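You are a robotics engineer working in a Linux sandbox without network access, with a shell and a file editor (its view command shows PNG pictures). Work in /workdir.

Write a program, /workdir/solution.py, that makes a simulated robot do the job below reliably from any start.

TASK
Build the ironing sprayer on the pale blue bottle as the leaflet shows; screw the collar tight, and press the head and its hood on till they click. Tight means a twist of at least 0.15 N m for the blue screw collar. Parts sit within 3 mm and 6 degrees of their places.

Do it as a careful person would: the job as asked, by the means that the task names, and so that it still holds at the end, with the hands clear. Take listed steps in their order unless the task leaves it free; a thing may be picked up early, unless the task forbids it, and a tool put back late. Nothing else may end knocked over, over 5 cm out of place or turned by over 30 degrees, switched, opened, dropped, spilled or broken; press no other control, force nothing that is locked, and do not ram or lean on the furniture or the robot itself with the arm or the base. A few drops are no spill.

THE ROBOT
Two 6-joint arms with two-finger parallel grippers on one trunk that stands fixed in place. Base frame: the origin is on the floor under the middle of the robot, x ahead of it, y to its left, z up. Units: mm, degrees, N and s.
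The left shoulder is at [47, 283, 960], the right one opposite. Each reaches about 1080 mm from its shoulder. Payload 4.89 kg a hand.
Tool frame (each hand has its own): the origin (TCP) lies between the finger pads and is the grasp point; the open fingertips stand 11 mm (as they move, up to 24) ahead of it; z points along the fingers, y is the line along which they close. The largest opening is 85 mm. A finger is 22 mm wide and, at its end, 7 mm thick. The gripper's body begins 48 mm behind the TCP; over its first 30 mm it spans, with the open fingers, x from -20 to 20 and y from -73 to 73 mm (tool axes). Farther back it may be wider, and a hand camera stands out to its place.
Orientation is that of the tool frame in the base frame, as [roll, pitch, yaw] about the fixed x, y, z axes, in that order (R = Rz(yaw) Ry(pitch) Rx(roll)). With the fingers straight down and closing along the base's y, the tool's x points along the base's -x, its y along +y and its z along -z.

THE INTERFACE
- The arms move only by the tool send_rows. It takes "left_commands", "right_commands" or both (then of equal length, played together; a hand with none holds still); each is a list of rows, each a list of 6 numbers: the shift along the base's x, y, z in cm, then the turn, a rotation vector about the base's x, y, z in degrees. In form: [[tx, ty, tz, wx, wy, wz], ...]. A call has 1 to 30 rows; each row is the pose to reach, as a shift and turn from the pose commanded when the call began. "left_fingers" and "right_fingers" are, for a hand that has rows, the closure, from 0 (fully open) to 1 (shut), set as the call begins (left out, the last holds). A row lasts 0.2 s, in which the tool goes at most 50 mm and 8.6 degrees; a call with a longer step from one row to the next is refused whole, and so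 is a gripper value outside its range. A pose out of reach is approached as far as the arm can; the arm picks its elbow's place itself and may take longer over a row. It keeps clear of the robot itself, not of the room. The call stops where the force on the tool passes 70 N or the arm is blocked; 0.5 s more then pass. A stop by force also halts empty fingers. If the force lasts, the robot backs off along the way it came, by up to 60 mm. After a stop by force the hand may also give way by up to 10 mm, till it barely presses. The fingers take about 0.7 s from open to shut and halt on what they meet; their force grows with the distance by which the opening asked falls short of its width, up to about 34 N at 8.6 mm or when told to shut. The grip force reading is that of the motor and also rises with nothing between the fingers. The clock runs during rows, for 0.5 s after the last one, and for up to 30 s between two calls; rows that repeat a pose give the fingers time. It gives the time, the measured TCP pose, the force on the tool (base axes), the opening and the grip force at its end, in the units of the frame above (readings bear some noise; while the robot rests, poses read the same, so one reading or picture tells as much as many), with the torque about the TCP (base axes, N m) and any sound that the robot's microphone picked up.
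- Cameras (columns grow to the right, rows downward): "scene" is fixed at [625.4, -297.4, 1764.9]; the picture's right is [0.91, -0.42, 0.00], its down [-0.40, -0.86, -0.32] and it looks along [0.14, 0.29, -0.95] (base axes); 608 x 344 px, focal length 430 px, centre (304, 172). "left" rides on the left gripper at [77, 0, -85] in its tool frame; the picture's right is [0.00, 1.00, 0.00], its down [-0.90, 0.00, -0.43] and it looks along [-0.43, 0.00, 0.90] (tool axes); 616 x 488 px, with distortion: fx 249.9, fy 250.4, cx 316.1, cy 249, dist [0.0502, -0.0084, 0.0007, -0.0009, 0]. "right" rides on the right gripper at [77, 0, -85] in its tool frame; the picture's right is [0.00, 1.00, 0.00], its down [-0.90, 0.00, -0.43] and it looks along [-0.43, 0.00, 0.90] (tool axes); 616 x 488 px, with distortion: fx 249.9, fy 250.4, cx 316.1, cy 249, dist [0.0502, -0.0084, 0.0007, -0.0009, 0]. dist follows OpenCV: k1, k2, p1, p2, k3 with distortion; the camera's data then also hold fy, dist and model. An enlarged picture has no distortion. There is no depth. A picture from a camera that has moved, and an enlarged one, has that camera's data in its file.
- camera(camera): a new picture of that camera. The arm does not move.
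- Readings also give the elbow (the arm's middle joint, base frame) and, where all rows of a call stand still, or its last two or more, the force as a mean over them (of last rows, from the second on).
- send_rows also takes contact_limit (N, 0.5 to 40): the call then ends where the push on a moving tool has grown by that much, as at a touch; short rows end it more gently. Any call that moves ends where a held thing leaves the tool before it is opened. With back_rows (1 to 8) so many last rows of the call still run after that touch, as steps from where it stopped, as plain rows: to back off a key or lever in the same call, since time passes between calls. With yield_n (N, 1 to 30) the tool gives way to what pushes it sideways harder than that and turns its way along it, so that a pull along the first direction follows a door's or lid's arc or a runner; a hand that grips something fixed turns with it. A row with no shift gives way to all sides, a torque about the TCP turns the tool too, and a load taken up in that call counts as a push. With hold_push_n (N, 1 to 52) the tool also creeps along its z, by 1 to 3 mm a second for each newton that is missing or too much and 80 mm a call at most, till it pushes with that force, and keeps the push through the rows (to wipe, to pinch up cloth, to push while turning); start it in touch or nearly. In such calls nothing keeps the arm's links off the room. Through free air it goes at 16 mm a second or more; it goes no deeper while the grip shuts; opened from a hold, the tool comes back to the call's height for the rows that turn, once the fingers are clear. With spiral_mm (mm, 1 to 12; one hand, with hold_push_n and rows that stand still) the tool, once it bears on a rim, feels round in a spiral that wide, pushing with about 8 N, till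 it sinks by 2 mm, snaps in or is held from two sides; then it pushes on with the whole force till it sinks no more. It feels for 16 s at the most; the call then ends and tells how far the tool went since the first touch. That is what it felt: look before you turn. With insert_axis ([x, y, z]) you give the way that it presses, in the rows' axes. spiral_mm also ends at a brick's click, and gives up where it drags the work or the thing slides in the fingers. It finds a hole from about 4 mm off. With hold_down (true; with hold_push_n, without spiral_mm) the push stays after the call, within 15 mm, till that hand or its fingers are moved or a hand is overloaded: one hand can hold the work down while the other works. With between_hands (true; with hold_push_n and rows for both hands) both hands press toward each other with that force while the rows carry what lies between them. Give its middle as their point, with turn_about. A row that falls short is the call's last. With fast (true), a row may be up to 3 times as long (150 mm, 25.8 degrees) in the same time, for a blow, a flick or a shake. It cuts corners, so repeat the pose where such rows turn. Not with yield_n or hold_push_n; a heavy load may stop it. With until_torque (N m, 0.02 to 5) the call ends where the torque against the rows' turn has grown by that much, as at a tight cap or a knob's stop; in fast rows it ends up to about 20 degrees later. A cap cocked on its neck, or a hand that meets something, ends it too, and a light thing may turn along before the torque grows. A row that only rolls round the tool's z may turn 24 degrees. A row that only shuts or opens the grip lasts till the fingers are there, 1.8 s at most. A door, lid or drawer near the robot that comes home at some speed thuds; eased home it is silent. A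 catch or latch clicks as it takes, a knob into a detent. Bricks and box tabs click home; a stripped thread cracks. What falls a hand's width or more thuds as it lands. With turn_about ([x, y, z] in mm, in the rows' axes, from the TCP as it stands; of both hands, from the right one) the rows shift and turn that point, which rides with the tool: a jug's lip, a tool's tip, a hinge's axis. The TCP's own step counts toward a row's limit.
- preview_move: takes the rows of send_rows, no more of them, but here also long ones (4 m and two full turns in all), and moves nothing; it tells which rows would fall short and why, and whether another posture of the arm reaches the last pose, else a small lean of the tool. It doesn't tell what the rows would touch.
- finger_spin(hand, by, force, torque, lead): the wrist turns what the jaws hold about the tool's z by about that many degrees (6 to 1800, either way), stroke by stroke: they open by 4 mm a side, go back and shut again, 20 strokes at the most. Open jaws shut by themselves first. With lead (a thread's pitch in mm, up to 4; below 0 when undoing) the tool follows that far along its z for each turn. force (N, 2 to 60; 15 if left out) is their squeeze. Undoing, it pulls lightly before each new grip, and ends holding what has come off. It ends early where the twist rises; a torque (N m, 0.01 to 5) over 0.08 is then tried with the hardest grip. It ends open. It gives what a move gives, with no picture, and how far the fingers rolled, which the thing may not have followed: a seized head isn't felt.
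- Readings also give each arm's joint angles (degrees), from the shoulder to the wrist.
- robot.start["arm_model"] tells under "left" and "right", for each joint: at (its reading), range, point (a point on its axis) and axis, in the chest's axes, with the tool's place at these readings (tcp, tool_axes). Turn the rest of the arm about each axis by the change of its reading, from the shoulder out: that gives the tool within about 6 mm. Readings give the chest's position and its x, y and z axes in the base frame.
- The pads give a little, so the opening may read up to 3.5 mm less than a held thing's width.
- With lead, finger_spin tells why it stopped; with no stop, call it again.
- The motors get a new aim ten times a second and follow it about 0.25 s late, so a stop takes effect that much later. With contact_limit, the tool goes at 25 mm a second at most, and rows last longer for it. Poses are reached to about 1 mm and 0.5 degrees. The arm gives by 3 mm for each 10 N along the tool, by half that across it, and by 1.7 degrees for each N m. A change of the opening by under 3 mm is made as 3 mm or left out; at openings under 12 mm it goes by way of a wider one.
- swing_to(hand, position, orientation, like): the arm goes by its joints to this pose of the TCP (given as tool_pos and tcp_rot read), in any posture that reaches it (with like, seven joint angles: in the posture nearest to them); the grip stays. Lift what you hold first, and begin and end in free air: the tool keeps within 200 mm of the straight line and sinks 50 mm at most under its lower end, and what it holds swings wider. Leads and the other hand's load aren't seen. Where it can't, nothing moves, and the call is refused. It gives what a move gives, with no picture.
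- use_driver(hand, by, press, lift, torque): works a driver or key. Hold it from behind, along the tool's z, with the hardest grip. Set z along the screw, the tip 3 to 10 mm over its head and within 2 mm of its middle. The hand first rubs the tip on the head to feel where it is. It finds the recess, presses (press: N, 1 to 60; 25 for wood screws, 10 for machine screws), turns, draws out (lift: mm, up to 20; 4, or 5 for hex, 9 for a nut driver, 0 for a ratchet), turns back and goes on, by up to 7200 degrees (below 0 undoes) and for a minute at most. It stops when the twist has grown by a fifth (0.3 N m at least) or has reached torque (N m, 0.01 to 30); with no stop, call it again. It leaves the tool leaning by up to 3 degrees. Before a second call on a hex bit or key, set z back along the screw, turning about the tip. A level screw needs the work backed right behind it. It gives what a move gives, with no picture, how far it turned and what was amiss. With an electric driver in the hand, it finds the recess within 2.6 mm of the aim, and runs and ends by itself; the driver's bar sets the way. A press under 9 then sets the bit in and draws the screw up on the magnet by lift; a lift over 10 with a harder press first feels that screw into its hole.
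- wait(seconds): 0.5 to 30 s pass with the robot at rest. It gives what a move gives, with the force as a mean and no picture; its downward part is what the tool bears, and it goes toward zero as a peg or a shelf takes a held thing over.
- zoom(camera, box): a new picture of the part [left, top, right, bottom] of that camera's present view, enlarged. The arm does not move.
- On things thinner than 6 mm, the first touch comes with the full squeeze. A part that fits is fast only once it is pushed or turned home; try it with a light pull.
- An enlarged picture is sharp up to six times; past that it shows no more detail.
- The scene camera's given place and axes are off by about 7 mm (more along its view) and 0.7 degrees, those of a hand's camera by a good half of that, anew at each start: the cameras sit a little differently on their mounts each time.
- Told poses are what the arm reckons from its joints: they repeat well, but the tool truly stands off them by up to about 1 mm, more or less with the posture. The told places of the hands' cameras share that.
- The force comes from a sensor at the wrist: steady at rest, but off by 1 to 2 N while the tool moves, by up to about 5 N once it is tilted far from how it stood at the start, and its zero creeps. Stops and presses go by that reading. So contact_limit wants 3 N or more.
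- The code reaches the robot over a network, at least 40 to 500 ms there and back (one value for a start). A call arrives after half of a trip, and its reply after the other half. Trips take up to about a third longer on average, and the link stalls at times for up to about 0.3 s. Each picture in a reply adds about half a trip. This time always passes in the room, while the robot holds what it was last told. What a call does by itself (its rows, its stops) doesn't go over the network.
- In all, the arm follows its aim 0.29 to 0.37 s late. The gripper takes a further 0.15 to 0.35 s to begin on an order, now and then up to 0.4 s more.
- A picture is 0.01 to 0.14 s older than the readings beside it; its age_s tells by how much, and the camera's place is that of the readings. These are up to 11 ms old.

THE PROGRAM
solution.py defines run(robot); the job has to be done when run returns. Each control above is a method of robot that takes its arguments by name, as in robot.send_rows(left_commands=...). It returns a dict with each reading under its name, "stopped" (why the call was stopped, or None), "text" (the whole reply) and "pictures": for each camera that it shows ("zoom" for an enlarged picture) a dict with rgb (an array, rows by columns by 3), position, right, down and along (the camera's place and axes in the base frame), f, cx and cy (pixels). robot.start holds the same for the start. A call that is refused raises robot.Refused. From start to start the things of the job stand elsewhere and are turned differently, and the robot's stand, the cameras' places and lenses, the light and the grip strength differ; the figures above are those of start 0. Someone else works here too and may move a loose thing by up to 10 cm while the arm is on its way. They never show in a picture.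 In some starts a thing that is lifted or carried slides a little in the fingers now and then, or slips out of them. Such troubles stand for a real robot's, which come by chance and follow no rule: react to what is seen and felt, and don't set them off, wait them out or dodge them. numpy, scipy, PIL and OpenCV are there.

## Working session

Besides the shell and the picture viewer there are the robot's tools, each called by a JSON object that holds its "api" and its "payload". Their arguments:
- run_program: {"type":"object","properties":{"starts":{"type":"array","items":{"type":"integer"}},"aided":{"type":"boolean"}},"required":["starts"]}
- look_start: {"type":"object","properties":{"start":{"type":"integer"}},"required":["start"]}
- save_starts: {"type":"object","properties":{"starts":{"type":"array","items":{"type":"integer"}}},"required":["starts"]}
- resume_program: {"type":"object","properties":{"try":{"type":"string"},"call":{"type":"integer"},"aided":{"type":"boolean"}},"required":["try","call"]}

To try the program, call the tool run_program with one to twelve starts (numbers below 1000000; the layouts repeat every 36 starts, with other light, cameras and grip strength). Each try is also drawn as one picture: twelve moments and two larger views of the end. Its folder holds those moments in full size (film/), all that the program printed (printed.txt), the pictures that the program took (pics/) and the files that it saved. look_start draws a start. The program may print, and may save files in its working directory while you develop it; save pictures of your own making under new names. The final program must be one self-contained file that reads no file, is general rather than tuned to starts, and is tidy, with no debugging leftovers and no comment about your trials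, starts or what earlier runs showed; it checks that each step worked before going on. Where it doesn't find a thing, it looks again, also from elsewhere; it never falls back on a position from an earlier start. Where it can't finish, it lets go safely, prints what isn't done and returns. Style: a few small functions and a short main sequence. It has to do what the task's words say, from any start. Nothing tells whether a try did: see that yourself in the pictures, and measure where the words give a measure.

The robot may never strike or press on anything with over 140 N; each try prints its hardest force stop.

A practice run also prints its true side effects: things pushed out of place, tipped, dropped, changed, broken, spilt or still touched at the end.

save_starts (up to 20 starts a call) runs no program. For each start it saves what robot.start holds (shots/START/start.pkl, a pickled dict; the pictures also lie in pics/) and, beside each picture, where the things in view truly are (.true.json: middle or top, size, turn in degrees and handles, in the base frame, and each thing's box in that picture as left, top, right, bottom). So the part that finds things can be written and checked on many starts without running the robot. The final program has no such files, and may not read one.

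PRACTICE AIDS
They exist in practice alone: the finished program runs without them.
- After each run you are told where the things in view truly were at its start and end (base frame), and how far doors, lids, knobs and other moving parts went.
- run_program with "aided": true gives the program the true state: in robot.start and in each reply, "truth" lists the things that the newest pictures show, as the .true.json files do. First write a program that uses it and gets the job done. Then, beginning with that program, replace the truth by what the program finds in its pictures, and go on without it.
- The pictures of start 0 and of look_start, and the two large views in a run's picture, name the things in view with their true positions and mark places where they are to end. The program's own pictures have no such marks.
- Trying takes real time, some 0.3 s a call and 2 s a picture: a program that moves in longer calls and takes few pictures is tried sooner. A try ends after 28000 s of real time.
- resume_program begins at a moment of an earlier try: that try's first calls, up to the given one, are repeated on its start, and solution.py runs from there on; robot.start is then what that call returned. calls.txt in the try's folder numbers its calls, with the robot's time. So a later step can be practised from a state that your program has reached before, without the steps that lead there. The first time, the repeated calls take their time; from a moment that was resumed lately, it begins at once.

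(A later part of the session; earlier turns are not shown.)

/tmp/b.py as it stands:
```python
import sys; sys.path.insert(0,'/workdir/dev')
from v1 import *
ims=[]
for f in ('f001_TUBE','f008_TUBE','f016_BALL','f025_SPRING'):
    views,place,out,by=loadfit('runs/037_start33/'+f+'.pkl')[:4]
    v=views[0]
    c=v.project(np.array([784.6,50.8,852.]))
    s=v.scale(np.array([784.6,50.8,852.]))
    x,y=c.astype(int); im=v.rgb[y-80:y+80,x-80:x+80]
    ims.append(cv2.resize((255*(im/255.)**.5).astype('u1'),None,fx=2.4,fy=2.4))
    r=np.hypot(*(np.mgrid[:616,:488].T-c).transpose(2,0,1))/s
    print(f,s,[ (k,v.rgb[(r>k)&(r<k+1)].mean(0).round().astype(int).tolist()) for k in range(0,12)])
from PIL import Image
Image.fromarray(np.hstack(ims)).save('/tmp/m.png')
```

```bash
cd /workdir && sed -n 520,830p dev/b.py
```

```text
    return hand


def find_on_bottle(bench, part):
    """A part that slipped out over the bottle may have stayed there, or even have fallen into its place."""
    if part in HIDDEN:
        raise InPlace if seen_in_barrel(bench, bench.right, part) else Trouble(f"the {part.name} was not found")
    hand, screens = face_top(bench), [(bench.stack(), bench.rim)]
    if head in bench.mounted:
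        measure_head(bench, hand)
        screens.append((head_group(bench, riders(bench)), bench.places[head]))
    seat, way = bench.seat(part), np.eye(3)[0 if part in (trigger, nozzle) else 2]
    views = hand.look_with_both(apply(seat, part.middle + 10 * way), 48)
    starts = [seat @ pose(out * way) @ tipped(*lean) for lean in sorted(product((0, 12, -12), repeat=2), key=norm) for out in range(0, 40, 7)]
    fits = (fit(part.shape, views, start, [2, 2, 2, 3, 3, 0 if part.round else 3], 6, screens) for start in starts)
    place, score = best_fit((each for each in fits if (inv(seat) @ each[0])[:3, 3] @ way > -1.8), 0.7)
    if score < 0.42:
        raise Trouble(f"the {part.name} was not found")
    bench.places[part], bench.slack[part] = place, (inv(seat) @ place)[0, 3]
    if part in (trigger, nozzle) or is_seated(part, place, seat):
        raise InPlace


# ---------------------------------------------------------------- picking up

Option = namedtuple("Option", "merit room hand grip place")


def grip_options(ground, places, choices):
    """Of the choices (hand, grip), the earlier preferred, and of a part's poses: those within reach and with room."""
    for (rank, (hand, grip)), place in product(enumerate(choices), places):
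        tool = place @ grip.tool
        if abs(tool[2, 1]) < 0.2 and hand.reaches(tool) and hand.reaches(raised(tool, 45)):
            room = ground.room(tool, gripper_points(grip.width))
            if room and norm(apply(tool, [0, 0, -200]) - hand.other.parking[:3, 3]) > 300:
                awkward = abs(hand.yaw(tool) - hand.toward(place) - 170 * hand.sign * (tool[2, 0] > 0)) / 200
                yield Option(room - 6 * (room < 3) - 6 * grip.askew - 4 * rank / len(choices) - awkward, room, hand, grip, place)


def by_merit(options):
    return sorted(options, key=lambda option: -option[0])


def is_held(hand, width):
    return hand.squeeze > 2.5 and abs(hand.width + 0.2 - width) < 3.5


def check_hold(hand, width):
    if not is_held(hand, width):
        raise Trouble("the part is not in the fingers as it should be")


def take(bench, part, hand, grip, place):
    """Close in on a part, grip it and lift it."""
    pegged = part is trigger and bench.on_stand(part)
    hand.other.park()
    hand.open_to(grip.width + 22)
    hand.travel(raised(place @ grip.tool, 42))
    view = hand.look(apply(place, part.middle), min(part.size + 6, 36))
    place, score = fit_loose(part, Group(TRIGGER, POST) if pegged else part.shape, [view], place, bench.screens(part))
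    if score < 0.45:
        raise Trouble(f"the {part.name} is not where it was seen")
    goal = place @ grip.tool
    hand.open_to(grip.width + 9)
    hand.settle(raised(goal, 30))
    bench.upset.add(part)
    if hand.glide(goal, contact_limit=5):
        raise Trouble(f"the fingers met something beside the {part.name}")
    hand.settle(goal)
    hand.open_to(grip.width / 5 if grip.askew else grip.width - part.squeeze)
    grip = grip._replace(width=hand.width) if grip.askew else grip
    check_hold(hand, grip.width)
    hand.part, hand.load = part, grip
    if pegged:
        hand.move(shifted(hand.aim, 16 * place[:3, 0]), step=3)
    hand.move(raised(hand.aim, 45), step=12)
    check_hold(hand, grip.width)


def free_spot(bench, ground, side):
    """An empty spot on the mat, as near as may be to a handy one on the given side."""
    grid = np.mgrid[-1:1.01:0.04, -1:1.01:0.04].reshape(2, -1).T
    disc = np.c_[grid, np.ones(len(grid))][norm(grid, axis=1) <= 1]
    spots = sorted(np.mgrid[-165:-40:15, -390:391:15].reshape(2, -1).T, key=lambda spot: norm(spot - [-150, side]))
    for radius in (60, 45, 30):
        for spot in spots[:200]:
            if ground.room(bench.board @ pose([*spot, 0]), disc * [radius, radius, 2]):
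                return bench.board @ pose([*spot, 0])
    raise Trouble("there is no free spot on the mat")


def let_go(bench, hand, lift, wider=11):
    bench.places[hand.part] = held_pose(hand)
    hand.release(lift, wider)


def set_down(bench, hand, place):
    hand.travel(raised(place @ hand.load.tool, 15))
    hand.glide(raised(place @ hand.load.tool, -0.5), contact_limit=3)
    let_go(bench, hand, 60, 24)


def put_aside(bench, hand):
    """Set what the hand holds, if anything, on a free spot."""
    if hand.load:
        place = pose(free_spot(bench, bench.ground(hand.part), 200 * hand.sign)[:3, 3], held_pose(hand)[:3, :3])
        points = np.vstack([hand.part.cloud, apply(hand.load.tool, gripper_points(hand.load.width))])
        set_down(bench, hand, raised(place, -(points @ place[2, :3]).min()))


@lru_cache(maxsize=None)
def pinches(part, rest):
    """Grips that can be lowered onto a part lying in the rest of this number; the firm and upright ones first."""
    cloud, grips = apply(part.rests[rest], part.cloud), []
    swept = np.vstack([cloud - [0, 0, lift] for lift in (0, 6, 12, 20, 30)])
    middle, size = cloud.mean(axis=0), np.ptp(cloud, axis=0)
    heights = {1.5, 4.3, max(4.3, size[2] / 2 - 4), max(4.3, size[2] - 9)}
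    yaws = np.arange(0, 360, 180 if part.spins_freely(part.rests[rest]) else 22.5)
    for yaw, lean, shift, height in product(yaws, (0, 8, -8, 20, -20, 35, -35, 46, -46, 56), (0, 1, -1), heights):
        spot, askew = middle + shift * np.maximum(0.3 * size, 8) * spin(yaw)[:, 0], yaw % 90 > 0
        tip = pose(spot, attitude(yaw, lean)) @ pose([np.clip(lean / 3.5, -11, 11), 0, 0])
        tip = raised(tip, height - apply(tip, [[11, 0, 0], [-11, 0, 0]])[:, 2].min())
        x, y, z = apply(inv(tip), swept).T
        inset = np.minimum(11 - abs(x), -z)
        held, passed = y[:len(cloud)][inset[:len(cloud)] > 1.5], y[inset > -0.7]
        if len(held) > (400 if askew else 5) and np.ptp(passed) < min(np.ptp(held) + 0.8 + 4 * askew, 72) and z[abs(x) < 22].min() > -44:
            width = round(np.ptp(passed) + 0.3)
            tool = inv(part.rests[rest]) @ tip @ pose([0, (passed.min() + passed.max()) / 2, -fingertip(width)])
            grips.append((min(len(held) / len(cloud), 0.5) - abs(lean) / 150, Grip(tool, width, askew)))
    return [grip for _, grip in by_merit(grips)]


def drop(grip, rest):
    """How far above a resting pose the part has to be let go for the gripper to clear the mat."""
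    return max(0, 1.4 - apply(rest @ grip.tool, gripper_points(grip.width))[:, 2].min())


def tippings(bench, part, start, end):
    """The choices (hand, grip) that take a part from the rest of one number to that of another."""
    grips = [grip for grip in pinches(part, start) if start == end or not grip.askew and drop(grip, part.rests[end]) < 9]
    return list(product(bench.hands_near(part), sorted(grips, key=lambda grip: drop(grip, part.rests[end]))))


def reposition(bench, part, working):
    """Set a part down in the open, tipped and turned toward a pose in which one of the working grips can take it."""
    ground, start, moves = bench.ground(part), bench.places[part], []
    now = int(np.argmin([norm(rest[2, :3] - start[2, :3]) for rest in part.rests]))
    spot = free_spot(bench, ground, 0 if part is trigger else 200 * working[0][0].sign)
    for number, rest in enumerate(part.rests[:now + 1]):
        goals = [pose(rotation=spin(yaw)) @ rest for yaw in range(0, 360, 12)]
        goals = [spot @ shifted(goal, apply(goal, part.middle) * [-1, -1, 0]) for goal in goals]
        for onward in (working, *(tippings(bench, part, number, better) for better in range(number))):
            handy = [any(option.room > 3 for option in grip_options(ground, [goal], onward)) for goal in goals]
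            if any(handy):
                break
        progress = 13 if onward is working else (12 - number) * (number < now)
        margins = np.sum([np.roll(handy, k) for k in range(-2, 3)], axis=0)
        for lift in by_merit(grip_options(ground, part.alike(start)[::2], tippings(bench, part, now, number)))[:16]:
            fall = drop(lift.grip, rest)
            moves += [(progress + lift.merit - fall / 2 + margin + put.merit / 3, lift, put.place) for goal, margin in zip(goals, margins)
                      for put in grip_options(ground, [raised(goal, fall)], [(lift.hand, lift.grip)])]
    if not moves:
        raise Trouble(f"there is no room to grip the {part.name}")
    _, lift, goal = by_merit(moves)[0]
    take(bench, part, lift.hand, lift.grip, lift.place)
    set_down(bench, lift.hand, goal)


def pick(bench, part, working):
    """Find a part and take it in one of the working grips, given as (hand, grip). Returns the hand."""
    for hand in bench.hands:
        if hand.part is part and hand.ready:
            return hand
        put_aside(bench, hand)
    for _ in range(7):
        find(bench, part)
        for option in by_merit(grip_options(bench.ground(part), part.alike(bench.places[part]), working)):
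            if option.room > 1 or bench.on_stand(part):
                take(bench, part, option.hand, option.grip, option.place)
                option.hand.ready = True
                return option.hand
        reposition(bench, part, working)
    raise Trouble(f"the {part.name} cannot be gripped")


def held_pose(hand):
    return hand.tool @ inv(hand.load.tool)


def measure_held(hand, part, screens):
    """See with both cameras how the part sits in the fingers by now: it may have slid or swung between the pads."""
    check_hold(hand, hand.load.width)
    views = hand.look_with_both(apply(held_pose(hand), part.middle), part.size + 8)
    pads, give = pose([0, 0, fingertip(hand.width) - 5]), [2, 0.3, 2, 0, 0, 0] if part is ball else [2, 0.3, 2, 0.7, 2.5, 0.7]

    def swung(swing):
        held = tipped(swing) @ inv(hand.load.tool @ pads)
        place, score = fit(Group((part.shape, held)), views, hand.tool @ pads, give, 7, screens, hand.tool[:3, :3])
        return inv(place @ held) @ hand.tool, score - abs(swing) / 150

    swings = sorted(np.arange(-7, 8) * 90 / part.size, key=abs)
    tool, score = best_fit((swung(swing) for swing in swings if abs(swing) < 18), 0.8)
    if score < 0.3:
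        hand.ready = False
        raise Trouble(f"the {part.name} is not seen in the fingers")
    hand.load = Grip(tool, hand.load.width)


# ---------------------------------------------------------------- the round parts

def find_axis(bench, hand, part):
    """How far the bottle's top has moved in its pocket, by the camera of the hand that holds the part."""
    view = hand.look(apply(bench.rim, [0, 0, 15 * (piston in bench.mounted)]), 27)
    rim, score = fit(bench.stack(), [view], bench.rim, [2, 2, 0, 0, 0, 0], 5, [(part.shape, held_pose(hand))])
    if score < 0.3:
        raise Trouble("the bottle's top is not seen")
    return rim[:3, 3] - bench.rim[:3, 3]


def line_up(bench, hand, part, above, standoff):
    """Look at the bottle's top and at the held part from beside `above`, then hold the part there, on the axis."""
    carry_to(bench, hand, above @ pose([-standoff, 0, 6]))
    offset = find_axis(bench, hand, part)
    measure_held(hand, part, [(bench.stack(), bench.rim)])
    start = shifted(above, offset) @ hand.load.tool
    hand.move(raised(start, 6))
    hand.settle(start)


def carry_to(bench, hand, place):
    """Carry the held part to a pose near the bottle, and bring the other hand's camera to bear."""
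    goal = place @ hand.load.tool
    hand.travel(goal, goal[2, 3] + 12)
    hand.other.watch(bench.rim, heading(hand.tool[:3, 2]))


def lower_in(bench, part):
    """Bring a round part over the neck, lower it as far as the fingers can go, and let it sink home."""
    flat = 6 if barrel in bench.mounted else 3 * (seal in bench.mounted)
    clear = 4 + (ROD_TOP if piston in bench.mounted else flat)
    above = {hand: raised(bench.rim, clear) @ pose(rotation=spin(hand.toward(bench.rim) - 5 * hand.sign)) for hand in bench.hands}
    hand = pick(bench, part, [(hand, grip) for hand in bench.hands_near(part) for grip in part.grips
                              if hand.reaches(raised(above[hand], 6) @ grip.tool)])
    line_up(bench, hand, part, above[hand], 75 if part is ball else 38)
    fingers = apply(hand.load.tool, gripper_points(hand.load.width))[:, 2].min()
    depth = -3 if part is collar else max(flat + 1 - fingers, part.seat[2, 3] - 1)
    hand.glide(raised(hand.tool, depth - clear), contact_limit=7 if part is tube else 3.5)
    if held_pose(hand)[2, 3] - bench.rim[2, 3] > depth + 2.5 + 3 * (part is collar):
        raise Trouble(f"the {part.name} does not go in")
    check_hold(hand, hand.load.width)
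    let_go(bench, hand, 45)
    bench.places[part] = bench.seat(part)
    if not (seen_in_barrel if part in HIDDEN else seen_on_neck)(bench, hand, part):
        raise Trouble(f"the {part.name} is not seen in its place")


def is_seated(part, place, seat):
    return abs(place[2, 3] - seat[2, 3]) < 2 + (part is collar) and tilt(inv(seat) @ place) < 5


def seen_on_neck(bench, hand, part):
    seat = bench.seat(part)
    views = hand.look_with_both(apply(seat, [0, 0, part.high[2] - 6]), 26)
    place, score = fit(part.shape, views, seat, [1, 1, 2, 2, 2, 0], 4, [(bench.stack(), bench.rim)])
    return score > 0.4 and is_seated(part, place, seat)


def seen_in_barrel(bench, hand, part):
    """Look straight down the barrel and compare the middle of its floor with the floor's edge:
    the tube hides the bottle's blue, the ball shines in the middle, and the spring at the edge as well."""
    hand.other.park()
    hand.open_to(60)
    hand.travel(hand.vantage(bench.rim[:3, 3], hand.toward(bench.rim) + 175 * hand.sign, 35, 165, -10))
    view = hand.look(apply(bench.rim, [0, 0, -20]), 18)
    place, score = fit(BARREL, [view], bench.seat(barrel), [1, 1, 0, 0, 0, 0], 3)
    spots = [view.project(apply(place, ring(radius, 12)[:, :3])).astype(int) for radius in (1.5, 5.8)]
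    red, green, _ = np.subtract(*[np.median(view.image[each[:, 1], each[:, 0]], axis=0) for each in spots])
    return score > 0.7 and {tube: green - red < 0.1, ball: green > 0.3, spring: green < 0.5}[part]


def screw_collar(bench, part):
    """Turn the collar stroke by stroke until a slow stroke meets well over the twist asked for."""
    hand = min(bench.hands, key=lambda hand: norm((bench.rim[:3, 3] - hand.base)[:2]))
    toward, height, stiff = hand.toward(bench.rim), 0.0, False

    def at(yaw, height):
        return pose(apply(bench.rim, [0, 0, height + 28.5]), attitude(toward + yaw, -35))

    sweep = next((yaw for yaw in (45, 40, 35, 30) if hand.reaches(at(yaw, 20)) and hand.reaches(at(-yaw, 20))), 20)
    hand.other.watch(bench.rim, toward + 5 * hand.sign)
    hand.open_to(47)
    hand.travel(at(sweep, 30))
    for stroke in range(36):
        if stroke % 3 == 0 or stiff:
            height = collar_height(bench, [hand.other.look(apply(bench.rim, [0, 0, height + 10]), 30)], height)
        hand.open_to(47)
        hand.settle(at(sweep, height))
        hand.open_to(28)
        check_hold(hand, 35.8)
        if stiff and hand.play([at(sweep - yaw, height) for yaw in np.arange(1.5, 33, 1.5)], until_torque=0.27):
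            break
        height = max(height - sweep / 60, part.seat[2, 3])
        stiff = not stiff and hand.move(at(-sweep, height), until_torque=0.27)
    else:
        raise Trouble("the collar does not get tight")
    hand.move(raised(pose(at(0, height)[:3, 3], spin(3) @ hand.tool[:3, :3]), -6), step=1.5, contact_limit=5)
    hand.release(45)
    if abs(collar_height(bench, hand.look_with_both(bench.rim[:3, 3], 30), height) - part.seat[2, 3]) > 2:
        raise Trouble("the collar is stuck before it is down")
```

```bash
cd /workdir && sed -n 830,1100p dev/b.py; cat dev/dbg.py; cat mk.sh res.sh lg.sh dev/w.py dev/w2.py
```

```text
def collar_height(bench, views, guess):
    seen, score = fit(COLLAR, views, raised(bench.rim, guess), [1, 1, 2, 1, 1, 0], 4)
    if score < 0.35:
        raise Trouble("the collar is not seen")
    return seen[2, 3] - bench.rim[2, 3]


# ---------------------------------------------------------------- the head and its parts

def head_pose(bench, yaw):
    return pose(apply(bench.rim, head.seat[:3, 3]), spin(yaw))


def working_heading(bench):
    """The heading for the nose while its parts go on: as near the leaflet's as the right arm's reach allows."""
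    def strain(yaw):
        _, wrist, last = bench.right.posture(head_pose(bench, yaw) @ pose([53, 0, 18]) @ trigger.grips[1].tool)
        return max(norm(wrist), STRETCH - 12) + 100 * (abs(last) > 162)

    return min(np.arange(NOSE_HEADING, 20, -3), key=strain)


def nose_heading(bench):
    return heading(bench.places[head][:3, 0])


def press_till_click(bench, hand, stroke):
    """Press the held part along a stroke until it is hard to move, ease off, and let go if it has clicked."""
    start, hand.clicked = hand.tool, False
    hand.move(shifted(hand.aim, stroke), step=2, contact_limit=26)
    hand.move(pose(hand.tool[:3, 3] + [0, 0, 1], start[:3, :3]), step=4)
    if not hand.clicked:
        raise Trouble(f"the {hand.part.name} does not click on")
    let_go(bench, hand, 40)


def riders(bench):
    """The parts that sit loosely on the nose."""
    return [part for part in (trigger, nozzle) if part in bench.mounted]


def head_group(bench, parts):
    """The head, with its hood once that is on, and these parts on its nose."""
    body = Group(HEAD, (HOOD, hood.seat)) if hood in bench.mounted else HEAD
    return Group(body, *[(part.shape, shifted(part.seat, [bench.slack[part], 0, 0])) for part in parts])


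def measure_head(bench, hand, screens=()):
    """Note where the head, which can swivel and nod, is just now, and how far the parts on its nose stand forward.
    A part that is missing from it has to be put on again."""
    views = hand.look_with_both(apply(bench.places[head], [12, 0, 16]), 44)
    whole, give, along = head_group(bench, riders(bench)), [1.5, 1.5, 1, 2, 2, 4], {}
    changes = sorted(product((0, 3, -3, 7, -7, 12, -12), (0, 3, -3, 6.5, 10, 14)), key=norm)
    starts = [(bench.places[head], 4)] + [(head_pose(bench, nose_heading(bench) + swivel) @ tipped(nod), 10) for swivel, nod in changes]
    place, _ = best_fit((fit(whole, views, start, give, reach, screens) for start, reach in starts), 0.66)
    members = {part: (shape, place @ seat) for part, (shape, seat) in zip([head, *riders(bench)], whole.members)}
    for part, (shape, guess) in members.items():
        others = [member for each, member in members.items() if each is not part]
        found, score = fit(shape, views, guess, [3, 0.3, 0.3, 0.3, 1, 0.3], 10, [*screens, *others], place[:3, :3])
        if score < 0.35:
            bench.done = [step for step in bench.done if step.part is not part or part is head]
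            raise Trouble(f"the {part.name} is not seen in its place")
        along[part] = (inv(place) @ found)[0, 3]
    bench.slack.update({part: along[part] - along[head] - part.seat[0, 3] for part in riders(bench)})
    bench.places[head] = fit(head_group(bench, riders(bench)), views, place @ pose([along[head], 0, 0]), give, 0, screens)[0]


def handle_head(bench, goal):
    """Grip the head lengthwise, which drives trigger and nozzle home, and bring it to a pose."""
    start = bench.places[head]
    back, front = -25.5 if hood in bench.mounted else -20, 45.6 + bench.slack[nozzle] if nozzle in bench.mounted else 41.8
    for lean, hand, side in product((-30, 30, -40, 40, -50, 50), bench.hands, (-90, 90)):
        grip = pad_grip([(back + front) / 2, 0, 18], front - back, side, lean, (0, 6))
        tools = [raised(place, lift) @ grip.tool for place in (start, goal) for lift in (30, 0)]
        if not hand.load and all(map(hand.reaches, tools)) and abs(hand.yaw(tools[1]) - hand.yaw(tools[3])) < 120:
            break
    else:
        raise Trouble("the head is out of reach")
    hand.other.park()
    hand.open_to(85.5)
    hand.travel(tools[0], 1030)
    if hand.glide(tools[1], contact_limit=5):
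        raise Trouble("the fingers met something beside the head")
    hand.settle(tools[1])
    hand.open_to(grip.width - 5)
    change = np.r_[(goal - start)[:3, 3], turn_vector(goal[:3, :3] @ start[:3, :3].T)]
    hand.move(*[nudged(start, k * change) @ grip.tool for k in np.linspace(0, 1, int(norm(change) / 3) + 2)])
    hand.settle(tools[3])
    hand.release(45)
    bench.places[head] = goal


def set_straight(bench, yaw, tolerance):
    """See to it that the head is upright with its nose at this heading, and that the nozzle is home.
    The head is set a little back, as its weight tips the piston forward in its guide."""
    goal = head_pose(bench, yaw)
    measure_head(bench, face_top(bench))
    for spare in (0, 0, 0, 2):
        error, loose = inv(goal) @ bench.places[head], bench.slack[nozzle] if nozzle in bench.mounted else 0
        if max(norm(turn_vector(error[:3, :3])), norm(error[:2, 3]) - 0.5, 2 * loose) < tolerance + spare:
            return
        handle_head(bench, goal @ tipped(-1.5))
        measure_head(bench, face_top(bench))
    raise Trouble("the head does not stay straight")


def press_head(bench, part):
    """Set the head on the piston's rod and press it down until it clicks."""
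    hand = pick(bench, part, [(bench.right, part.grips[0])])
    seat = bench.seat(part)
    line_up(bench, hand, part, raised(seat, ROD_TOP + 4 - part.seat[2, 3]), 65)
    press_till_click(bench, hand, [0, 0, -36])
    bench.places[part] = seat


def offset_on_head(bench, hand, part):
    """Measure the head and the held part; returns the part's offset from its place, in the head's axes."""
    measure_head(bench, hand, [(part.shape, held_pose(hand))])
    measure_held(hand, part, [(head_group(bench, riders(bench)), bench.places[head])])
    return (inv(bench.seat(part)) @ held_pose(hand))[:3, 3]


def off_seat(bench, hand, part, offset):
    """The tool pose that holds the part at an offset from its place on the head; tipped back where the arm is too short."""
    tools = [bench.seat(part) @ pose(offset) @ tipped(-back) @ hand.load.tool for back in range(9)]
    return next((tool for tool in tools if hand.reaches(tool, 0)), tools[0])


def glide_to(bench, hand, part, offset, **options):
    hand.glide(shifted(hand.tool, (bench.seat(part) @ pose(offset) - held_pose(hand))[:3, 3]), **options)


def grips_at_head(bench, part, lead):
    """The right hand works from behind the head, as steeply as its reach allows, and the left hand from the front."""
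    behind = [grip for grip in part.grips if grip.tool[0, 2] > 0]
    handy = [grip for grip in behind if bench.right.reaches(bench.seat(part) @ pose(lead) @ grip.tool)] or behind[-1:]
    return [(bench.right, grip) for grip in handy] + [(bench.left, grip) for grip in part.grips[len(behind):]]


def bring_to_head(bench, part, lead):
    """Pick up a part and hold it at the offset `lead` from its place on the head. Returns the hand."""
    if not bench.left.load:
        set_straight(bench, working_heading(bench), 4.5)
    hand = pick(bench, part, grips_at_head(bench, part, lead))
    if hand is bench.left:
        set_straight(bench, NOSE_HEADING, 4.5)
    height = 62 if part is trigger else 35
    carry_to(bench, hand, bench.seat(part) @ pose([65 * hand.sign, 0, height]))
    offset_on_head(bench, hand, part)
    hand.move(off_seat(bench, hand, part, [lead[0], 0, height + 8]), off_seat(bench, hand, part, lead), step=15)
    return hand


def bottle_lean(bench, hand):
    """How far forward, along the nose, the bottle leans at the height of the head."""
    seat, axes = bench.rim @ collar.seat, spin(nose_heading(bench))
    place, _ = fit(COLLAR, [hand.look(apply(bench.rim, [0, 0, 5]), 40)], seat, [3, 0.3, 0.3, 0, 1, 0], 12, axes=axes)
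    return 1.3 * (place - seat)[:3, 3] @ axes[:, 0]


def slide_on(bench, part):
    """Slide the trigger or the nozzle along the nose in stages. Where it catches the bottle tips: back off and aim anew.
    Once the part is on the nose, the head gives way about its foot and takes on the part's attitude."""
    gap = 44.5 - part.low[0] - part.seat[0, 3]
    hand = bring_to_head(bench, part, [gap + 3, 0, 0])
    foot, upright = (bench.places[head] @ inv(head.seat))[:3, 3], bottle_lean(bench, hand.other)
    aims, wanted = cycle([(0, 0.4), (-0.4, 0.9), (0.4, 0), (0, 1.3), (0, -0.3)]), -np.inf
    try:
        for stage in range(12):
            x, y, z = offset_on_head(bench, hand, part)
            if x < gap - 6 and np.hypot(y, z) > 4.5:
                break
            if x < 0.5 * stage:
                bench.slack[part] = x
                return let_go(bench, hand, 35)
            if x > wanted + 2.5:
                aim = next(aims)
            if x > gap - 6:
                hand.settle(off_seat(bench, hand, part, [gap, *aim]))
                x, wanted, track = gap, gap - 9, bench.seat(part)
            else:
                wanted, track = max(x - 10, -0.7), pose(foot, held_pose(hand)[:3, :3]) @ head.seat @ part.seat
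            _, y, z = (inv(track) @ held_pose(hand))[:3, 3]
            hand.glide(shifted(hand.tool, track[:3, :3] @ [wanted - x, aim[0] - y, aim[1] - z]), contact_limit=5)
            tipping = upright - bottle_lean(bench, hand.other)
            if tipping > 0.7:
                hand.glide(shifted(hand.tool, track[:3, 0] * (tipping + 3 * (tipping > 1.5))))
        raise Trouble(f"the {part.name} does not go onto the nose")
    finally:
        if hand.load:
            x = (inv(bench.seat(part)) @ held_pose(hand))[0, 3]
            hand.glide(shifted(hand.tool, bench.places[head][:3, 0] * (gap + 3 - x)))


def press_hood(bench, part):
    """Lower the hood a little behind its place so that its back wall clears the head, draw it forward and press."""
    hand = bring_to_head(bench, part, [-1.5, 0, 25])
    offset_on_head(bench, hand, part)
    hand.settle(off_seat(bench, hand, part, [-1.6, 0, 20]))
    glide_to(bench, hand, part, [-1.6, 0, 8], contact_limit=4)
    glide_to(bench, hand, part, [0.2, 0, 4], contact_limit=4)
    press_till_click(bench, hand, -25 * bench.places[head][:3, 2])


def square_up(bench, part):
    set_straight(bench, NOSE_HEADING, 3)


# ---------------------------------------------------------------- the job

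Step = namedtuple("Step", "name action part")
STEPS = [*[Step(f"put on the {part.name}", lower_in, part) for part in PARTS[:8]],
         Step("screw the collar tight", screw_collar, collar), Step("press on the head", press_head, head),
         Step("slide on the trigger", slide_on, trigger), Step("slide on the nozzle", slide_on, nozzle),
         Step("press on the hood", press_hood, hood), Step("set the head straight", square_up, head)]


def stand_back(bench, empty_handed):
    """Take both hands clear. Unless they are to be empty, a part that is held well stays in the hand."""
    for hand in bench.hands:
        if not (hand.load and is_held(hand, hand.load.width)):
            hand.release(30)
        elif empty_handed or not hand.ready:
            put_aside(bench, hand)
    for hand in bench.hands:
        hand.park()


def succeeds(robot, action, *arguments):
    try:
        action(*arguments)
    except InPlace:
        pass
    except (Trouble, robot.Refused) as trouble:
        print("Trouble:", trouble)
        return False
    return True


def run(robot):
    bench = Bench(robot)
    if not succeeds(robot, find_board, bench):
        return print("Not done: the bottle was not found, so nothing is built.")
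    work(robot, bench)


def work(robot, bench):
    troubles = Counter()
    while todo := [step for step in STEPS if step not in bench.done]:
        step = todo[0]
        if succeeds(robot, step.action, bench, step.part):
            bench.done.append(step)
            continue
        troubles[step] += 1
        if troubles[step] > 1:
            bench.upset.add(step.part)
        any(succeeds(robot, stand_back, bench, troubles[step] % 3 == 0) for _ in range(2))
        if troubles[step] == 9:
            return print("Not done:", "; ".join(step.name for step in todo))
    for hand in bench.hands:
        hand.park()
    print("The sprayer is built.")


# ======== DEV ========
import pickle, os, time, sys, traceback
from PIL import Image
np.set_printoptions(precision=2, suppress=True, linewidth=200)
LOG=open('log.txt','w',buffering=1)
def log(*a): print(*a,file=LOG)
_fit=fit; _n=[0]; CALLS=[0]; TRUTH={}; T0=time.time()
def shape_name(s): return next((k for k,v in globals().items() if v is s and k.isupper()),'grp')
def overlay(shape,view,place,screens=()):
    im=np.ascontiguousarray((255*(view.rgb/255.)**.8).astype('u1'))
    _,px,_=view.outline(shape,place,screens)
    for p in px: cv2.circle(im,(int(round(p[0]*8)),int(round(p[1]*8))),8,(255,0,255),-1,cv2.LINE_AA,3)
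    return im
def fit(shape,views,place,give,reach=0.0,screens=(),axes=np.eye(3)):
    out,score=_fit(shape,views,place,give,reach,screens,axes)
    fr=sys._getframe(1)
    while fr.f_code.co_name in('<genexpr>','<listcomp>','best_fit','fit_loose','swung'): fr=fr.f_back
    by=fr.f_code.co_name
    if by=='inspect' or by=='find_on_bottle' and score<.35: return out,score
    if by=='seen_in_barrel':
        spots=[views[0].project(apply(out,ring(radius,12)[:,:3])).astype(int) for radius in (1.5,5.8)]
        c=[np.median(views[0].image[e[:,1],e[:,0]],axis=0) for e in spots]; log('  BORE',fr.f_locals['part'].name,np.exp(c[0])-20,np.exp(c[1])-20,f'g-r={c[0][1]-c[1][1]-c[0][0]+c[1][0]:.2f} g={c[0][1]-c[1][1]:.2f}')
    if by=='measure_head':
        SC.append(round(score,2))
        if reach: return out,score
    if by=='bottle_lean': return out,score
    if by=='calibrate': return out,score
    _n[0]+=1; name=f'f{_n[0]:03d}_{shape_name(shape)}'
    im=np.hstack([overlay(shape,v,out,screens) for v in views]); cv2.putText(im,f'{name} {score:.2f} {by}',(5,20),0,.7,(255,255,0),2)
    Image.fromarray(im).save(f'{name}.jpg',quality=85)
    if KEEP: pickle.dump(([dict(rgb=cv2.imencode('.jpg',v.rgb,[1,96])[1],f=v.focal,c=v.centre,camera=v.camera,tool=v.tool,hands=v.hands) for v in views],place,out,by),open(f'{name}.pkl','wb'))
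    if by=='measure_held': log(f'  {name} {by} c{CALLS[0]}: d={(inv(place)@out)[:3,3]} r={turn_vector((inv(place)@out)[:3,:3])} s={score:.2f}')
    elif by!='measure_head': log(f'  {name} {by} c{CALLS[0]}: {out[:3,3]} d={out[:3,3]-place[:3,3]} up={np.degrees(out[:2,2])} yaw={heading(out[:3,0]):.1f} s={score:.2f}')
    return out,score
class Spy:
    def __init__(s,robot): s._r=robot; s.start=robot.start; s.Refused=robot.Refused
    def __getattr__(s,k):
        f=getattr(s._r,k)
        def g(**kw):
            CALLS[0]+=1; r=f(**kw)
            if r.get('truth'):
                for t in (r['truth']['things'] if isinstance(r['truth'],dict) else r['truth']): TRUTH[t['name']]=(CALLS[0],t)
            extra=[l for l in r['text'].split('\n') if l and not l.startswith(('t:','left_','right_','chest','stops so far','left joints','right joints')) and k not in('zoom','camera')]
            if extra: log(f'  [{CALLS[0]} {k} t={r.get("t")}]',' | '.join(extra).replace('the force on the tool changed by as much as was asked; the commanded pose now lies on the row\'s line, as far along as the tool got','contact')[:300])
            if k=='send_rows':
                side='left' if 'left_commands' in kw else 'right'
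                TRACE.write(f"{CALLS[0]} {sys._getframe(2).f_code.co_name}<{sys._getframe(3).f_code.co_name} {side} n={len(kw[side+'_commands'])} {r[side+'_tool_pos']} {r[side+'_tcp_rot']} F={r[side+'_force']} T={r[side+'_torque']} w={r[side+'_grip_width']} g={r[side+'_grasp_force']}\n")
            return r
        return g
TRACE=open('trace.txt','w',buffering=1)
def tr(*names):
    for n,(c,t) in TRUTH.items():
        if c>=CALLS[0]-2 and any(k in n for k in names): log('   T',n,t['centre'],t['yaw'],t['tilt'],t['foot_top_z'])
def logged(name,after=None):
    f=globals()[name]
    def g(*a,**k):
        if after is None: log(f'== {name}',*[x.name for x in a if isinstance(x,Part)],f'c{CALLS[0]} {time.time()-T0:.0f}s')
        try: r=f(*a,**k)
        except Trouble as e: log(f'!! {name} c{CALLS[0]}: {e}'); raise
        if after: after(r,*a)
        return r
    g.__name__=name; globals()[name]=g
for n in ('lower_in','screw_collar','press_head','slide_on','press_hood','square_up','reposition','stand_back','handle_head'): logged(n)
def _cal(r,h,rim): log('  cal',h.side,r[:3,3],(inv(CAMERA)@h.mount)[:3,3],turn_vector((inv(CAMERA)@h.mount)[:3,:3]))
logged('calibrate',_cal)
_take=take; _inspect=inspect
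def take(b,p,h,g,place):
    log('  take',p.name,h.side,[k for k,x in enumerate(p.grips) if x is g],f'w={g.width:.1f}{"s"*bool(g.askew)} yaw={h.yaw(place@g.tool):.0f} lean={tilt(place@g.tool@tipped(180)):.0f} room={b.ground(p).room(place@g.tool,gripper_points(g.width))}')
    return _take(b,p,h,g,place)
def inspect(b,hand,part,places):
    middle, views = apply(places[0], part.middle), []
    look=hand.look
    hand.look=lambda *a: (views.append(look(*a)),views[-1])[1]
    try: ok=_inspect(b,hand,part,places)
    finally: del hand.look
    place=b.places[part]; score=float(ok)
    log(f'  inspect {part.name} n={len(places)} {place[:3,3]} up={place[2,:3]} yaw={heading(place[:3,1])-90:.0f} s={score:.2f}'); tr(part.name)
    _n[0]+=1; Image.fromarray(np.hstack([overlay(part.shape,v,place) for v in views])).save(f'f{_n[0]:03d}_inspect.jpg',quality=85)
    pickle.dump(([dict(rgb=cv2.imencode('.jpg',v.rgb,[1,96])[1],f=v.focal,c=v.centre,camera=v.camera,tool=v.tool,hands=v.hands) for v in views],places,place,part.name),open(f'f{_n[0]:03d}_inspect.pkl','wb'))
    return ok
logged('working_heading',lambda r,*a: log('  heading',r))
logged('offset_on_head',lambda r,*a: log('  offset',r))
def _mh(r,b,*a):
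    p=b.places[head]; log(f'  HEAD c{CALLS[0]} {(p-head_pose(b,0))[:3,3]} nod={-np.degrees(p[2,0]):.1f} roll={np.degrees(p[2,1]):.1f} yaw={nose_heading(b):.1f} slack',{q.name:round(float(b.slack[q]),1) for q in riders(b)},SC); SC.clear()
SC=[]
logged('measure_head',_mh)
logged('set_straight',lambda r,*a: tr('head','trigger','nozzle','bottle'))
logged('bottle_lean',lambda r,*a: log('  lean',round(r,2)))
logged('seen_in_barrel',lambda r,b,h,p: r or (log('  NOT seated'),tr(p.name)))
logged('find_on_bottle')
logged('seen_on_neck',lambda r,b,h,p: r or (log('  NOT seated'),tr(p.name)))
_patches=patches; _s=[0]
def patches(view,board,blanks):
    found=list(_patches(view,board,blanks)); _s[0]+=1
    pickle.dump((dict(rgb=cv2.imencode('.png',view.rgb)[1],f=view.focal,c=view.centre,camera=view.camera,tool=view.tool),board),open(f'survey{_s[0]:02d}.pkl','wb'))
    Image.fromarray(view.rgb).save(f'survey{_s[0]:02d}.jpg',quality=85)
    return found
logged('survey',lambda r,b,h,*a: log('  survey',_s[0],h.side,f'c{CALLS[0]}',' '.join(f'{p.name}:{k[0][0]:.2f}x{len(k)}'+('' if p.stand is not None and abs(k[0][1]-b.board@p.stand).max()<.01 else str((inv(b.board)@k[0][1])[:2,3].round().astype(int).tolist())) for p,k in r.items())))
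_run=run
def run(robot):
    try: _run(Spy(robot))
    except Exception: log(traceback.format_exc()); print(traceback.format_exc()[-600:])
    log(f'end c{CALLS[0]} {time.time()-T0:.0f}s')
def dump_state(b):
    st=dict(board=b.board.tolist(),done=len(b.done),slack={p.name:float(x) for p,x in b.slack.items()},places={p.name:q.tolist() for p,q in b.places.items()},hands=[dict(mount=h.mount.tolist(),bias=h.bias.tolist(),elbow=float(min(h.elbow_room,9999)),hue=np.asarray(getattr(h,'mat_colour',0)).tolist()) for h in b.hands])
    open(f'state{CALLS[0]+OFFSET[0]:04d}.txt','w').write(repr(st))
OFFSET=[0]
def restore(robot,st):
    b=Bench(robot); by={p.name:p for p in PARTS}
    b.board=np.array(st['board']); b.done=STEPS[:st['done'] if 'done' in st else len(st['mounted'])+(len(st['mounted'])>8)]; b.places={by[n]:np.array(q) for n,q in st['places'].items()}
    b.slack={p:st.get('slack',{}).get(p.name,0) for p in (trigger,nozzle)}
    for h,d in zip(b.hands,st['hands']):
        h.mount=np.array(d['mount']); h.bias=np.array(d['bias']); h.elbow_room=d['elbow']; h.mat_colour=np.array(d['hue']); h.read(robot.start); h.aim=h.tool
    return b
def dumping(name):
    f=globals()[name]
    def g(b,*a,**k):
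        dump_state(b); return f(b,*a,**k)
    g.__name__=name; globals()[name]=g
for n in ('lower_in','screw_collar','press_head','slide_on','press_hood','square_up'): dumping(n)
STEPS=[s._replace(action=globals()[s.action.__name__]) for s in STEPS]

KEEP=True
_look=Hand.look
def look(self,*a):
    v=_look(self,*a); v.hands=[(h.width,h.tool,h.load and h.load.tool) for h in (self,self.other)]; return v
Hand.look=look

def _sd(r,b,h,place): log(f'  set down {(inv(b.board)@place)[:3,3]} up={place[2,:3]}')
logged('set_down',_sd)
#!/bin/sh
cd /workdir && cat dev/a.py dev/b.py dev/dbg.py "$@" > solution.py && cat dev/a.py dev/b.py > dev/main.py && python -m py_compile solution.py
#!/bin/sh
# res.sh run call extra.py : solution that resumes with the state saved last before that call
cd /workdir
f=$(ls runs/$1/state*.txt | awk -v c=$2 '{n=substr($0,length($0)-7,4)+0; if(n<=c) l=$0} END{print l}')
{ echo; echo "STATE=$(cat $f)"; echo "OFFSET[0]=$2"; echo "def _run(robot): go_on(restore(robot,STATE))"; cat $3; } > /tmp/extra.py
./mk.sh /tmp/extra.py && echo $f
#!/bin/sh
# compact log: keeps only the best of consecutive fits by the same caller
python - "$@" <<'P'
import sys,re
cur=""; lines=open(f'/workdir/runs/{sys.argv[1]}/log.txt').read().split('\n'); out=[]
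a=sys.argv[2] if len(sys.argv)>2 else None; z=sys.argv[3] if len(sys.argv)>3 else None; on=a is None; last=None
for l in lines:
    if not on and re.search(a,l): on=True
    elif on and z and re.search(z,l): out.append(l); break
    if not on: continue
    m=re.match(r'  f\d+_\w+ (\w+ c\d+):.* s=([\d.]+)',l)
    if m and last and last[0]==m[1]:
        if float(m[2])>last[1]: out[-1]=l+' +'; last=(m[1],float(m[2]))
        continue
    last=(m[1],float(m[2])) if m else None
    if l.startswith('  survey'):
        p=l.split(); l=' '.join(['  sv']+p[1:3]+[x for x in re.findall(r'[\w]+:[\d.]+x\d+(?:\[[^]]*\])?',l) if cur[-4:] in x.split(':')[0] or x.split(':')[0] in cur])
    if l.startswith('== '): cur=re.sub(r' c\d+.*','',l)
    out.append(re.sub(r' +',' ',l).replace('[ ','[')[:170])
print('\n'.join(out))
P
def go_on(b): work(b.left.robot,b)
def go_on(b):
    STEPS[:]=[s for s in STEPS if s.part is not ball]; b.places.pop(ball,None)
    work(b.left.robot,b)
```

```bash
cd /workdir && ./mk.sh && (time python dev/dry.py 0 12 2>&1 | grep -v 'bottle [1689]\|reach [45]' | tail -8); ./res.sh 038_start21 290 dev/w.py; ls runs | tail -12
```

```text
The sprayer is built.
0 [835.   0.] calls 324 9s
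The sprayer is built.
12 [885. 150.] tri:R2r8 noz:R1r8 calls 337 9s
runs/038_start21/state0038.txt
038_start27
039_start12
039_start13
039_start24
039_start29
039_start3
039_start8
040_start12
041_start27
042_start27
043_start27
044_start21
real	0m20.812s
user	0m21.540s
sys	0m0.310s
```

{"api": "resume_program", "payload": {"try": "038_start21", "call": 290, "aided": true}}

```text
start 21: the program ran to its end; ended at 1047 s after 227 calls; force stops 0; side effects: sp hood on the floor; picture: runs/045_start21/film.png
truly, at the start (base frame, mm): black neck seal middle [715.0, 110.0, 774.0], turned -90.0 degrees; white pump barrel middle [658.0, 96.0, 788.0], turned 104.0 degrees; long dip tube middle [715.0, 240.0, 802.0], turned -90.0 degrees; steel return spring middle [855.0, 57.0, 774.0], turned 19.0 degrees; green pump piston middle [855.0, 133.0, 785.0], turned 167.0 degrees; yellow guide bush middle [715.0, -110.0, 774.0], turned -90.0 degrees; blue trigger middle [825.0, -119.0, 806.0], turned -90.0 degrees; red spray nozzle middle [825.0, -205.0, 784.0], turned -90.0 degrees; blue screw collar middle [817.0, -335.0, 773.0], turned 1.0 degrees; white spray head middle [715.0, -259.0, 789.0], turned -90.0 degrees; blue head hood middle [797.0, -281.0, 773.0], turned -113.0 degrees
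truly, at the end (base frame, mm): black neck seal middle [834.0, 0.0, 885.0], turned -61.0 degrees; white pump barrel middle [834.0, 0.0, 867.0], turned -106.0 degrees; long dip tube middle [834.0, 0.0, 813.0], turned -140.0 degrees; steel valve ball middle [811.0, 60.0, 766.0], turned -94.0 degrees; steel return spring middle [869.0, 114.0, 768.0], turned -39.0 degrees; green pump piston middle [823.0, 67.0, 785.0], turned 164.0 degrees; yellow guide bush middle [760.0, -12.0, 766.0], turned 120.0 degrees; blue trigger middle [831.0, -83.0, 770.0], turned -86.0 degrees; red spray nozzle middle [830.0, -108.0, 782.0], turned -89.0 degrees; blue screw collar middle [799.0, -172.0, 773.0], turned -32.0 degrees; white spray head middle [759.0, -119.0, 771.0], turned -72.0 degrees; blue head hood middle [-64.0, 297.0, 12.0], turned 175.0 degrees
truly, parts that move: top left built-in cupboard drawer slides from 0 (shut) to 353 (open) mm: 0 at the start, 0 to 0 on the way, 0 at the end; left built-in cupboard door turns from 0 (shut) to 108 (open) degrees: 0 at the start, 0 to 0 on the way, 0 at the end
Trouble: there is no room to grip the ball
Trouble: there is no room to grip the ball
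Trouble: there is no room to grip the ball
Trouble: there is no room to grip the ball
Trouble: there is no room to grip the ball
Trouble: there is no room to grip the ball
Trouble: there is no room to grip the ball
Trouble: there is no room to grip the ball
Trouble: there is no room to grip the ball
Not done: put on the ball; put on the spring; put on the piston; put on the bush; put on the collar; screw the collar tight; press on the head; slide on the trigger; slide on the nozzle; press on the hood; set the head straight
```

```bash
cd /workdir && ./lg.sh 045_start21 | grep -v '^ f' | head -70; cat runs/045_start21/calls.txt | tail -3; ./res.sh 038_start21 290 dev/w2.py
```

```text
== lower_in seal c0 0s
 sv 1 left seal:0.80x1[-73, 48]
 inspect seal n=1 [762.38 47.87 762.79] up=[0. 0. 1.] yaw=0 s=1.00
 T black neck seal [763.0, 48.0, 766.0] -25.0 0 [762.0, 771.0]
 take seal left [0] w=27.8 yaw=-174 lean=35 room=8
== lower_in barrel c37 60s
 sv 2 left
 sv 3 right
 sv 4 left barrel:0.88x2[-112, 54]
 inspect barrel n=2 [723.26 52.36 770.97] up=[-0.99 0. 0.11] yaw=-188 s=1.00
 T white pump barrel [698.0, 56.0, 773.0] 83.0 84 [754.0, 792.0]
 take barrel left [1] w=27.8 yaw=-8 lean=39 room=8
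== lower_in dip tube c76 136s
 sv 5 left
 sv 6 right
 sv 7 left tube:0.76x1[-68, 113]
 inspect dip tube n=1 [767.1 112.7 765.68] up=[-1. -0. 0.05] yaw=-160 s=1.00
 T long dip tube [729.0, 100.0, 767.0] 111.0 87 [757.0, 777.0]
== reposition dip tube c90 170s
 take dip tube left [] w=6.0 yaw=20 lean=0 room=3
 set down [-125.16 300. 2.88] up=[-1. 0. 0.05]
 sv 8 left tube:0.66x2[-126, 301]
 inspect dip tube n=2 [708.12 298.85 765.32] up=[-1. -0. 0.05] yaw=-180 s=1.00
 T long dip tube [668.0, 299.0, 767.0] 89.0 87 [756.0, 777.0]
 take dip tube left [4] w=13.1 yaw=0 lean=42 room=8
 BORE dip tube [29.94 26.79 21.74] [32.73 30.15 25.25] g-r=-0.01 g=-0.07
== lower_in ball c142 277s
 sv 9 left ball:0.68x1[-25, 58]
 inspect ball n=1 [810.23 59.92 762.65] up=[0. 0. 1.] yaw=0 s=1.00
 T steel valve ball [811.0, 60.0, 766.0] -94.0 9 [761.0, 771.0]
== reposition ball c149 294s
!! reposition c149: there is no room to grip the ball
!! lower_in c149: there is no room to grip the ball
== stand_back c149 296s
== lower_in ball c155 305s
 sv 10 left ball:0.83x1[-25, 58]
== reposition ball c157 309s
!! reposition c157: there is no room to grip the ball
!! lower_in c157: there is no room to grip the ball
== stand_back c157 311s
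== lower_in ball c163 319s
 sv 11 left ball:0.78x1[-25, 58]
 inspect ball n=1 [810.41 59.88 762.64] up=[0. 0. 1.] yaw=0 s=1.00
 T steel valve ball [811.0, 60.0, 766.0] -94.0 9 [761.0, 771.0]
== reposition ball c169 331s
!! reposition c169: there is no room to grip the ball
!! lower_in c169: there is no room to grip the ball
== stand_back c169 332s
== lower_in ball c175 341s
 sv 12 left ball:0.86x1[-24, 58]
== reposition ball c177 346s
!! reposition c177: there is no room to grip the ball
!! lower_in c177: there is no room to grip the ball
== stand_back c177 347s
== lower_in ball c183 357s
 sv 13 left ball:0.83x1[-25, 58]
== reposition ball c185 361s
!! reposition c185: there is no room to grip the ball
!! lower_in c185: there is no room to grip the ball
== stand_back c185 362s
== lower_in ball c191 371s
 sv 14 left ball:0.81x1[-24, 58]
== reposition ball c193 375s
!! reposition c193: there is no room to grip the ball
!! lower_in c193: there is no room to grip the ball
== stand_back c193 377s
== lower_in ball c199 385s
 sv 15 left ball:0.86x1[-24, 58]
== reposition ball c201 389s
!! reposition c201: there is no room to grip the ball
515 1042.8 s send_rows
516 1045.9 s send_rows
517 1047.4 s send_rows
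runs/038_start21/state0038.txt
```

{"api": "resume_program", "payload": {"try": "038_start21", "call": 290, "aided": true}}

```text
start 21: the program ran to its end; ended at 4384 s after 1670 calls; force stops 0; side effects: sp hood on the floor; picture: runs/046_start21/film.png
truly, at the start (base frame, mm): black neck seal middle [715.0, 110.0, 774.0], turned -90.0 degrees; white pump barrel middle [658.0, 96.0, 788.0], turned 104.0 degrees; long dip tube middle [715.0, 240.0, 802.0], turned -90.0 degrees; steel return spring middle [855.0, 57.0, 774.0], turned 19.0 degrees; green pump piston middle [855.0, 133.0, 785.0], turned 167.0 degrees; yellow guide bush middle [715.0, -110.0, 774.0], turned -90.0 degrees; blue trigger middle [825.0, -119.0, 806.0], turned -90.0 degrees; red spray nozzle middle [825.0, -205.0, 784.0], turned -90.0 degrees; blue screw collar middle [817.0, -335.0, 773.0], turned 1.0 degrees; white spray head middle [715.0, -259.0, 789.0], turned -90.0 degrees; blue head hood middle [797.0, -281.0, 773.0], turned -113.0 degrees
truly, at the end (base frame, mm): white pump barrel middle [834.0, 0.0, 867.0], turned -107.0 degrees; long dip tube middle [834.0, 0.0, 813.0], turned -136.0 degrees; steel return spring middle [670.0, 299.0, 768.0], turned 126.0 degrees; green pump piston middle [823.0, 67.0, 785.0], turned 164.0 degrees; yellow guide bush middle [760.0, -12.0, 766.0], turned 120.0 degrees; blue trigger middle [831.0, -83.0, 770.0], turned -86.0 degrees; red spray nozzle middle [830.0, -108.0, 782.0], turned -88.0 degrees; blue screw collar middle [799.0, -172.0, 773.0], turned -32.0 degrees; white spray head middle [759.0, -119.0, 771.0], turned -72.0 degrees; blue head hood middle [-64.0, 297.0, 12.0], turned 175.0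 degrees
truly, parts that move: top left built-in cupboard drawer slides from 0 (shut) to 353 (open) mm: 0 at the start, 0 to 0 on the way, 0 at the end; left built-in cupboard door turns from 0 (shut) to 108 (open) degrees: 0 at the start, 0 to 0 on the way, 0 at the end
Trouble: the spring cannot be gripped
Trouble: the spring cannot be gripped
Trouble: the spring cannot be gripped
Trouble: the spring cannot be gripped
Trouble: the spring cannot be gripped
Trouble: the spring cannot be gripped
Trouble: the spring cannot be gripped
Trouble: the spring cannot be gripped
Trouble: the spring cannot be gripped
Not done: put on the spring; put on the piston; put on the bush; put on the collar; screw the collar tight; press on the head; slide on the trigger; slide on the nozzle; press on the hood; set the head straight
```

```bash
cd /workdir; ./lg.sh 046_start21 '== lower_in spring' | grep -v '^ f' | head -60
```

```text
== lower_in spring c143 290s
 sv 9 left
 sv 10 right spring:0.55x1[26, 104]
 inspect spring n=1 [864.24 109.55 762.82] up=[0. 0. 1.] yaw=0 s=0.00
 T steel return spring [869.0, 114.0, 768.0] -39.0 90 [762.0, 774.0]
 sv 11 left spring:0.61x2[29, 102]
 inspect spring n=2 [861.69 105.16 768.47] up=[-1. 0. 0.01] yaw=54 s=1.00
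 T steel return spring [869.0, 114.0, 768.0] -39.0 90 [762.0, 774.0]
== reposition spring c160 328s
 take spring left [] w=24.0 yaw=-36 lean=8 room=8
 set down [-153. 300. 5.9] up=[-1. 0. 0.]
 sv 12 left spring:0.71x2[-153, 298]
 inspect spring n=2 [657.75 299.42 768.34] up=[-1. -0. -0.] yaw=-1 s=1.00
 T steel return spring [670.0, 300.0, 768.0] 90.0 90 [762.0, 774.0]
== reposition spring c184 381s
 take spring left [] w=24.0 yaw=89 lean=0 room=8
 set down [-155.29 307.05 5.9 ] up=[-1. 0. 0.]
 sv 13 left spring:0.81x2[-154, 305]
 inspect spring n=2 [660.54 291.41 768.52] up=[-1. -0. -0.] yaw=36 s=1.00
 T steel return spring [670.0, 299.0, 768.0] -54.0 90 [762.0, 774.0]
== reposition spring c208 430s
 take spring left [] w=24.0 yaw=126 lean=0 room=8
  f051_SPRING take c211: [661.22 291.26 768.51] d=[ 0.16  0.51 -0.01] up=[44.95 35.52] yaw=-141.0 s=0.74 +
 [224 send_rows t=1064.4] stopped in row 7 (left hand): contact
 set down [-155.29 307.05 5.9 ] up=[-1. 0. 0.]
 sv 14 left spring:0.75x2[-173, 290]
 inspect spring n=2 [661.08 290.64 768.11] up=[-1. -0. -0.] yaw=37 s=1.00
 T steel return spring [671.0, 298.0, 768.0] 127.0 90 [762.0, 774.0]
== reposition spring c232 479s
 take spring left [] w=24.0 yaw=127 lean=0 room=8
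  f058_SPRING take c235: [661.16 291.28 767.83] d=[ 0.56 -0.04 -0.28] up=[46.19 33.9 ] yaw=35.6 s=0.69 +
 set down [-155.29 307.05 5.9 ] up=[-1. 0. 0.]
 sv 15 left spring:0.76x2[-155, 305]
 inspect spring n=2 [660.15 291.18 768.57] up=[-1. -0. -0.] yaw=36 s=1.00
 T steel return spring [670.0, 299.0, 768.0] -54.0 90 [762.0, 774.0]
== reposition spring c256 527s
 take spring left [] w=24.0 yaw=126 lean=0 room=8
 [268 send_rows t=1167.9] stopped in row 7 (left hand): contact
 set down [-155.29 307.05 5.9 ] up=[-1. 0. 0.]
 sv 16 left spring:0.78x2[-173, 291]
 inspect spring n=2 [661.29 292.26 767.91] up=[-1. -0. -0.] yaw=36 s=1.00
 T steel return spring [671.0, 299.0, 768.0] 126.0 90 [762.0, 774.0]
== reposition spring c276 572s
 take spring left [] w=24.0 yaw=126 lean=0 room=8
 set down [-155.29 307.05 5.9 ] up=[-1. 0. 0.]
 sv 17 left spring:0.81x2[-155, 305]
 inspect spring n=2 [660.27 291.62 768.31] up=[-1. 0. -0.01] yaw=37 s=1.00
 T steel return spring [670.0, 299.0, 768.0] -53.0 90 [762.0, 774.0]
== reposition spring c298 620s
 take spring left [] w=24.0 yaw=-53 lean=8 room=8
 set down [-153. 300. 5.9] up=[-1. 0. 0.]
!! lower_in c316: the spring cannot be gripped
== stand_back c316 657s
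== lower_in spring c323 664s
 sv 18 left spring:0.68x2[-176, 303]
 inspect spring n=2 [657.26 301.25 768.32] up=[-1. 0. 0.] yaw=1 s=1.00
 T steel return spring [670.0, 302.0, 768.0] 90.0 90 [762.0, 774.0]
== reposition spring c329 677s
 take spring left [] w=12.0 yaw=1 lean=0 room=8
  f082_SPRING take c332: [657.28 302.08 768.18] d=[ 0.01 -0.01 -0.14] up=[57.28 -0.96] yaw=179.5 s=0.72 +
```

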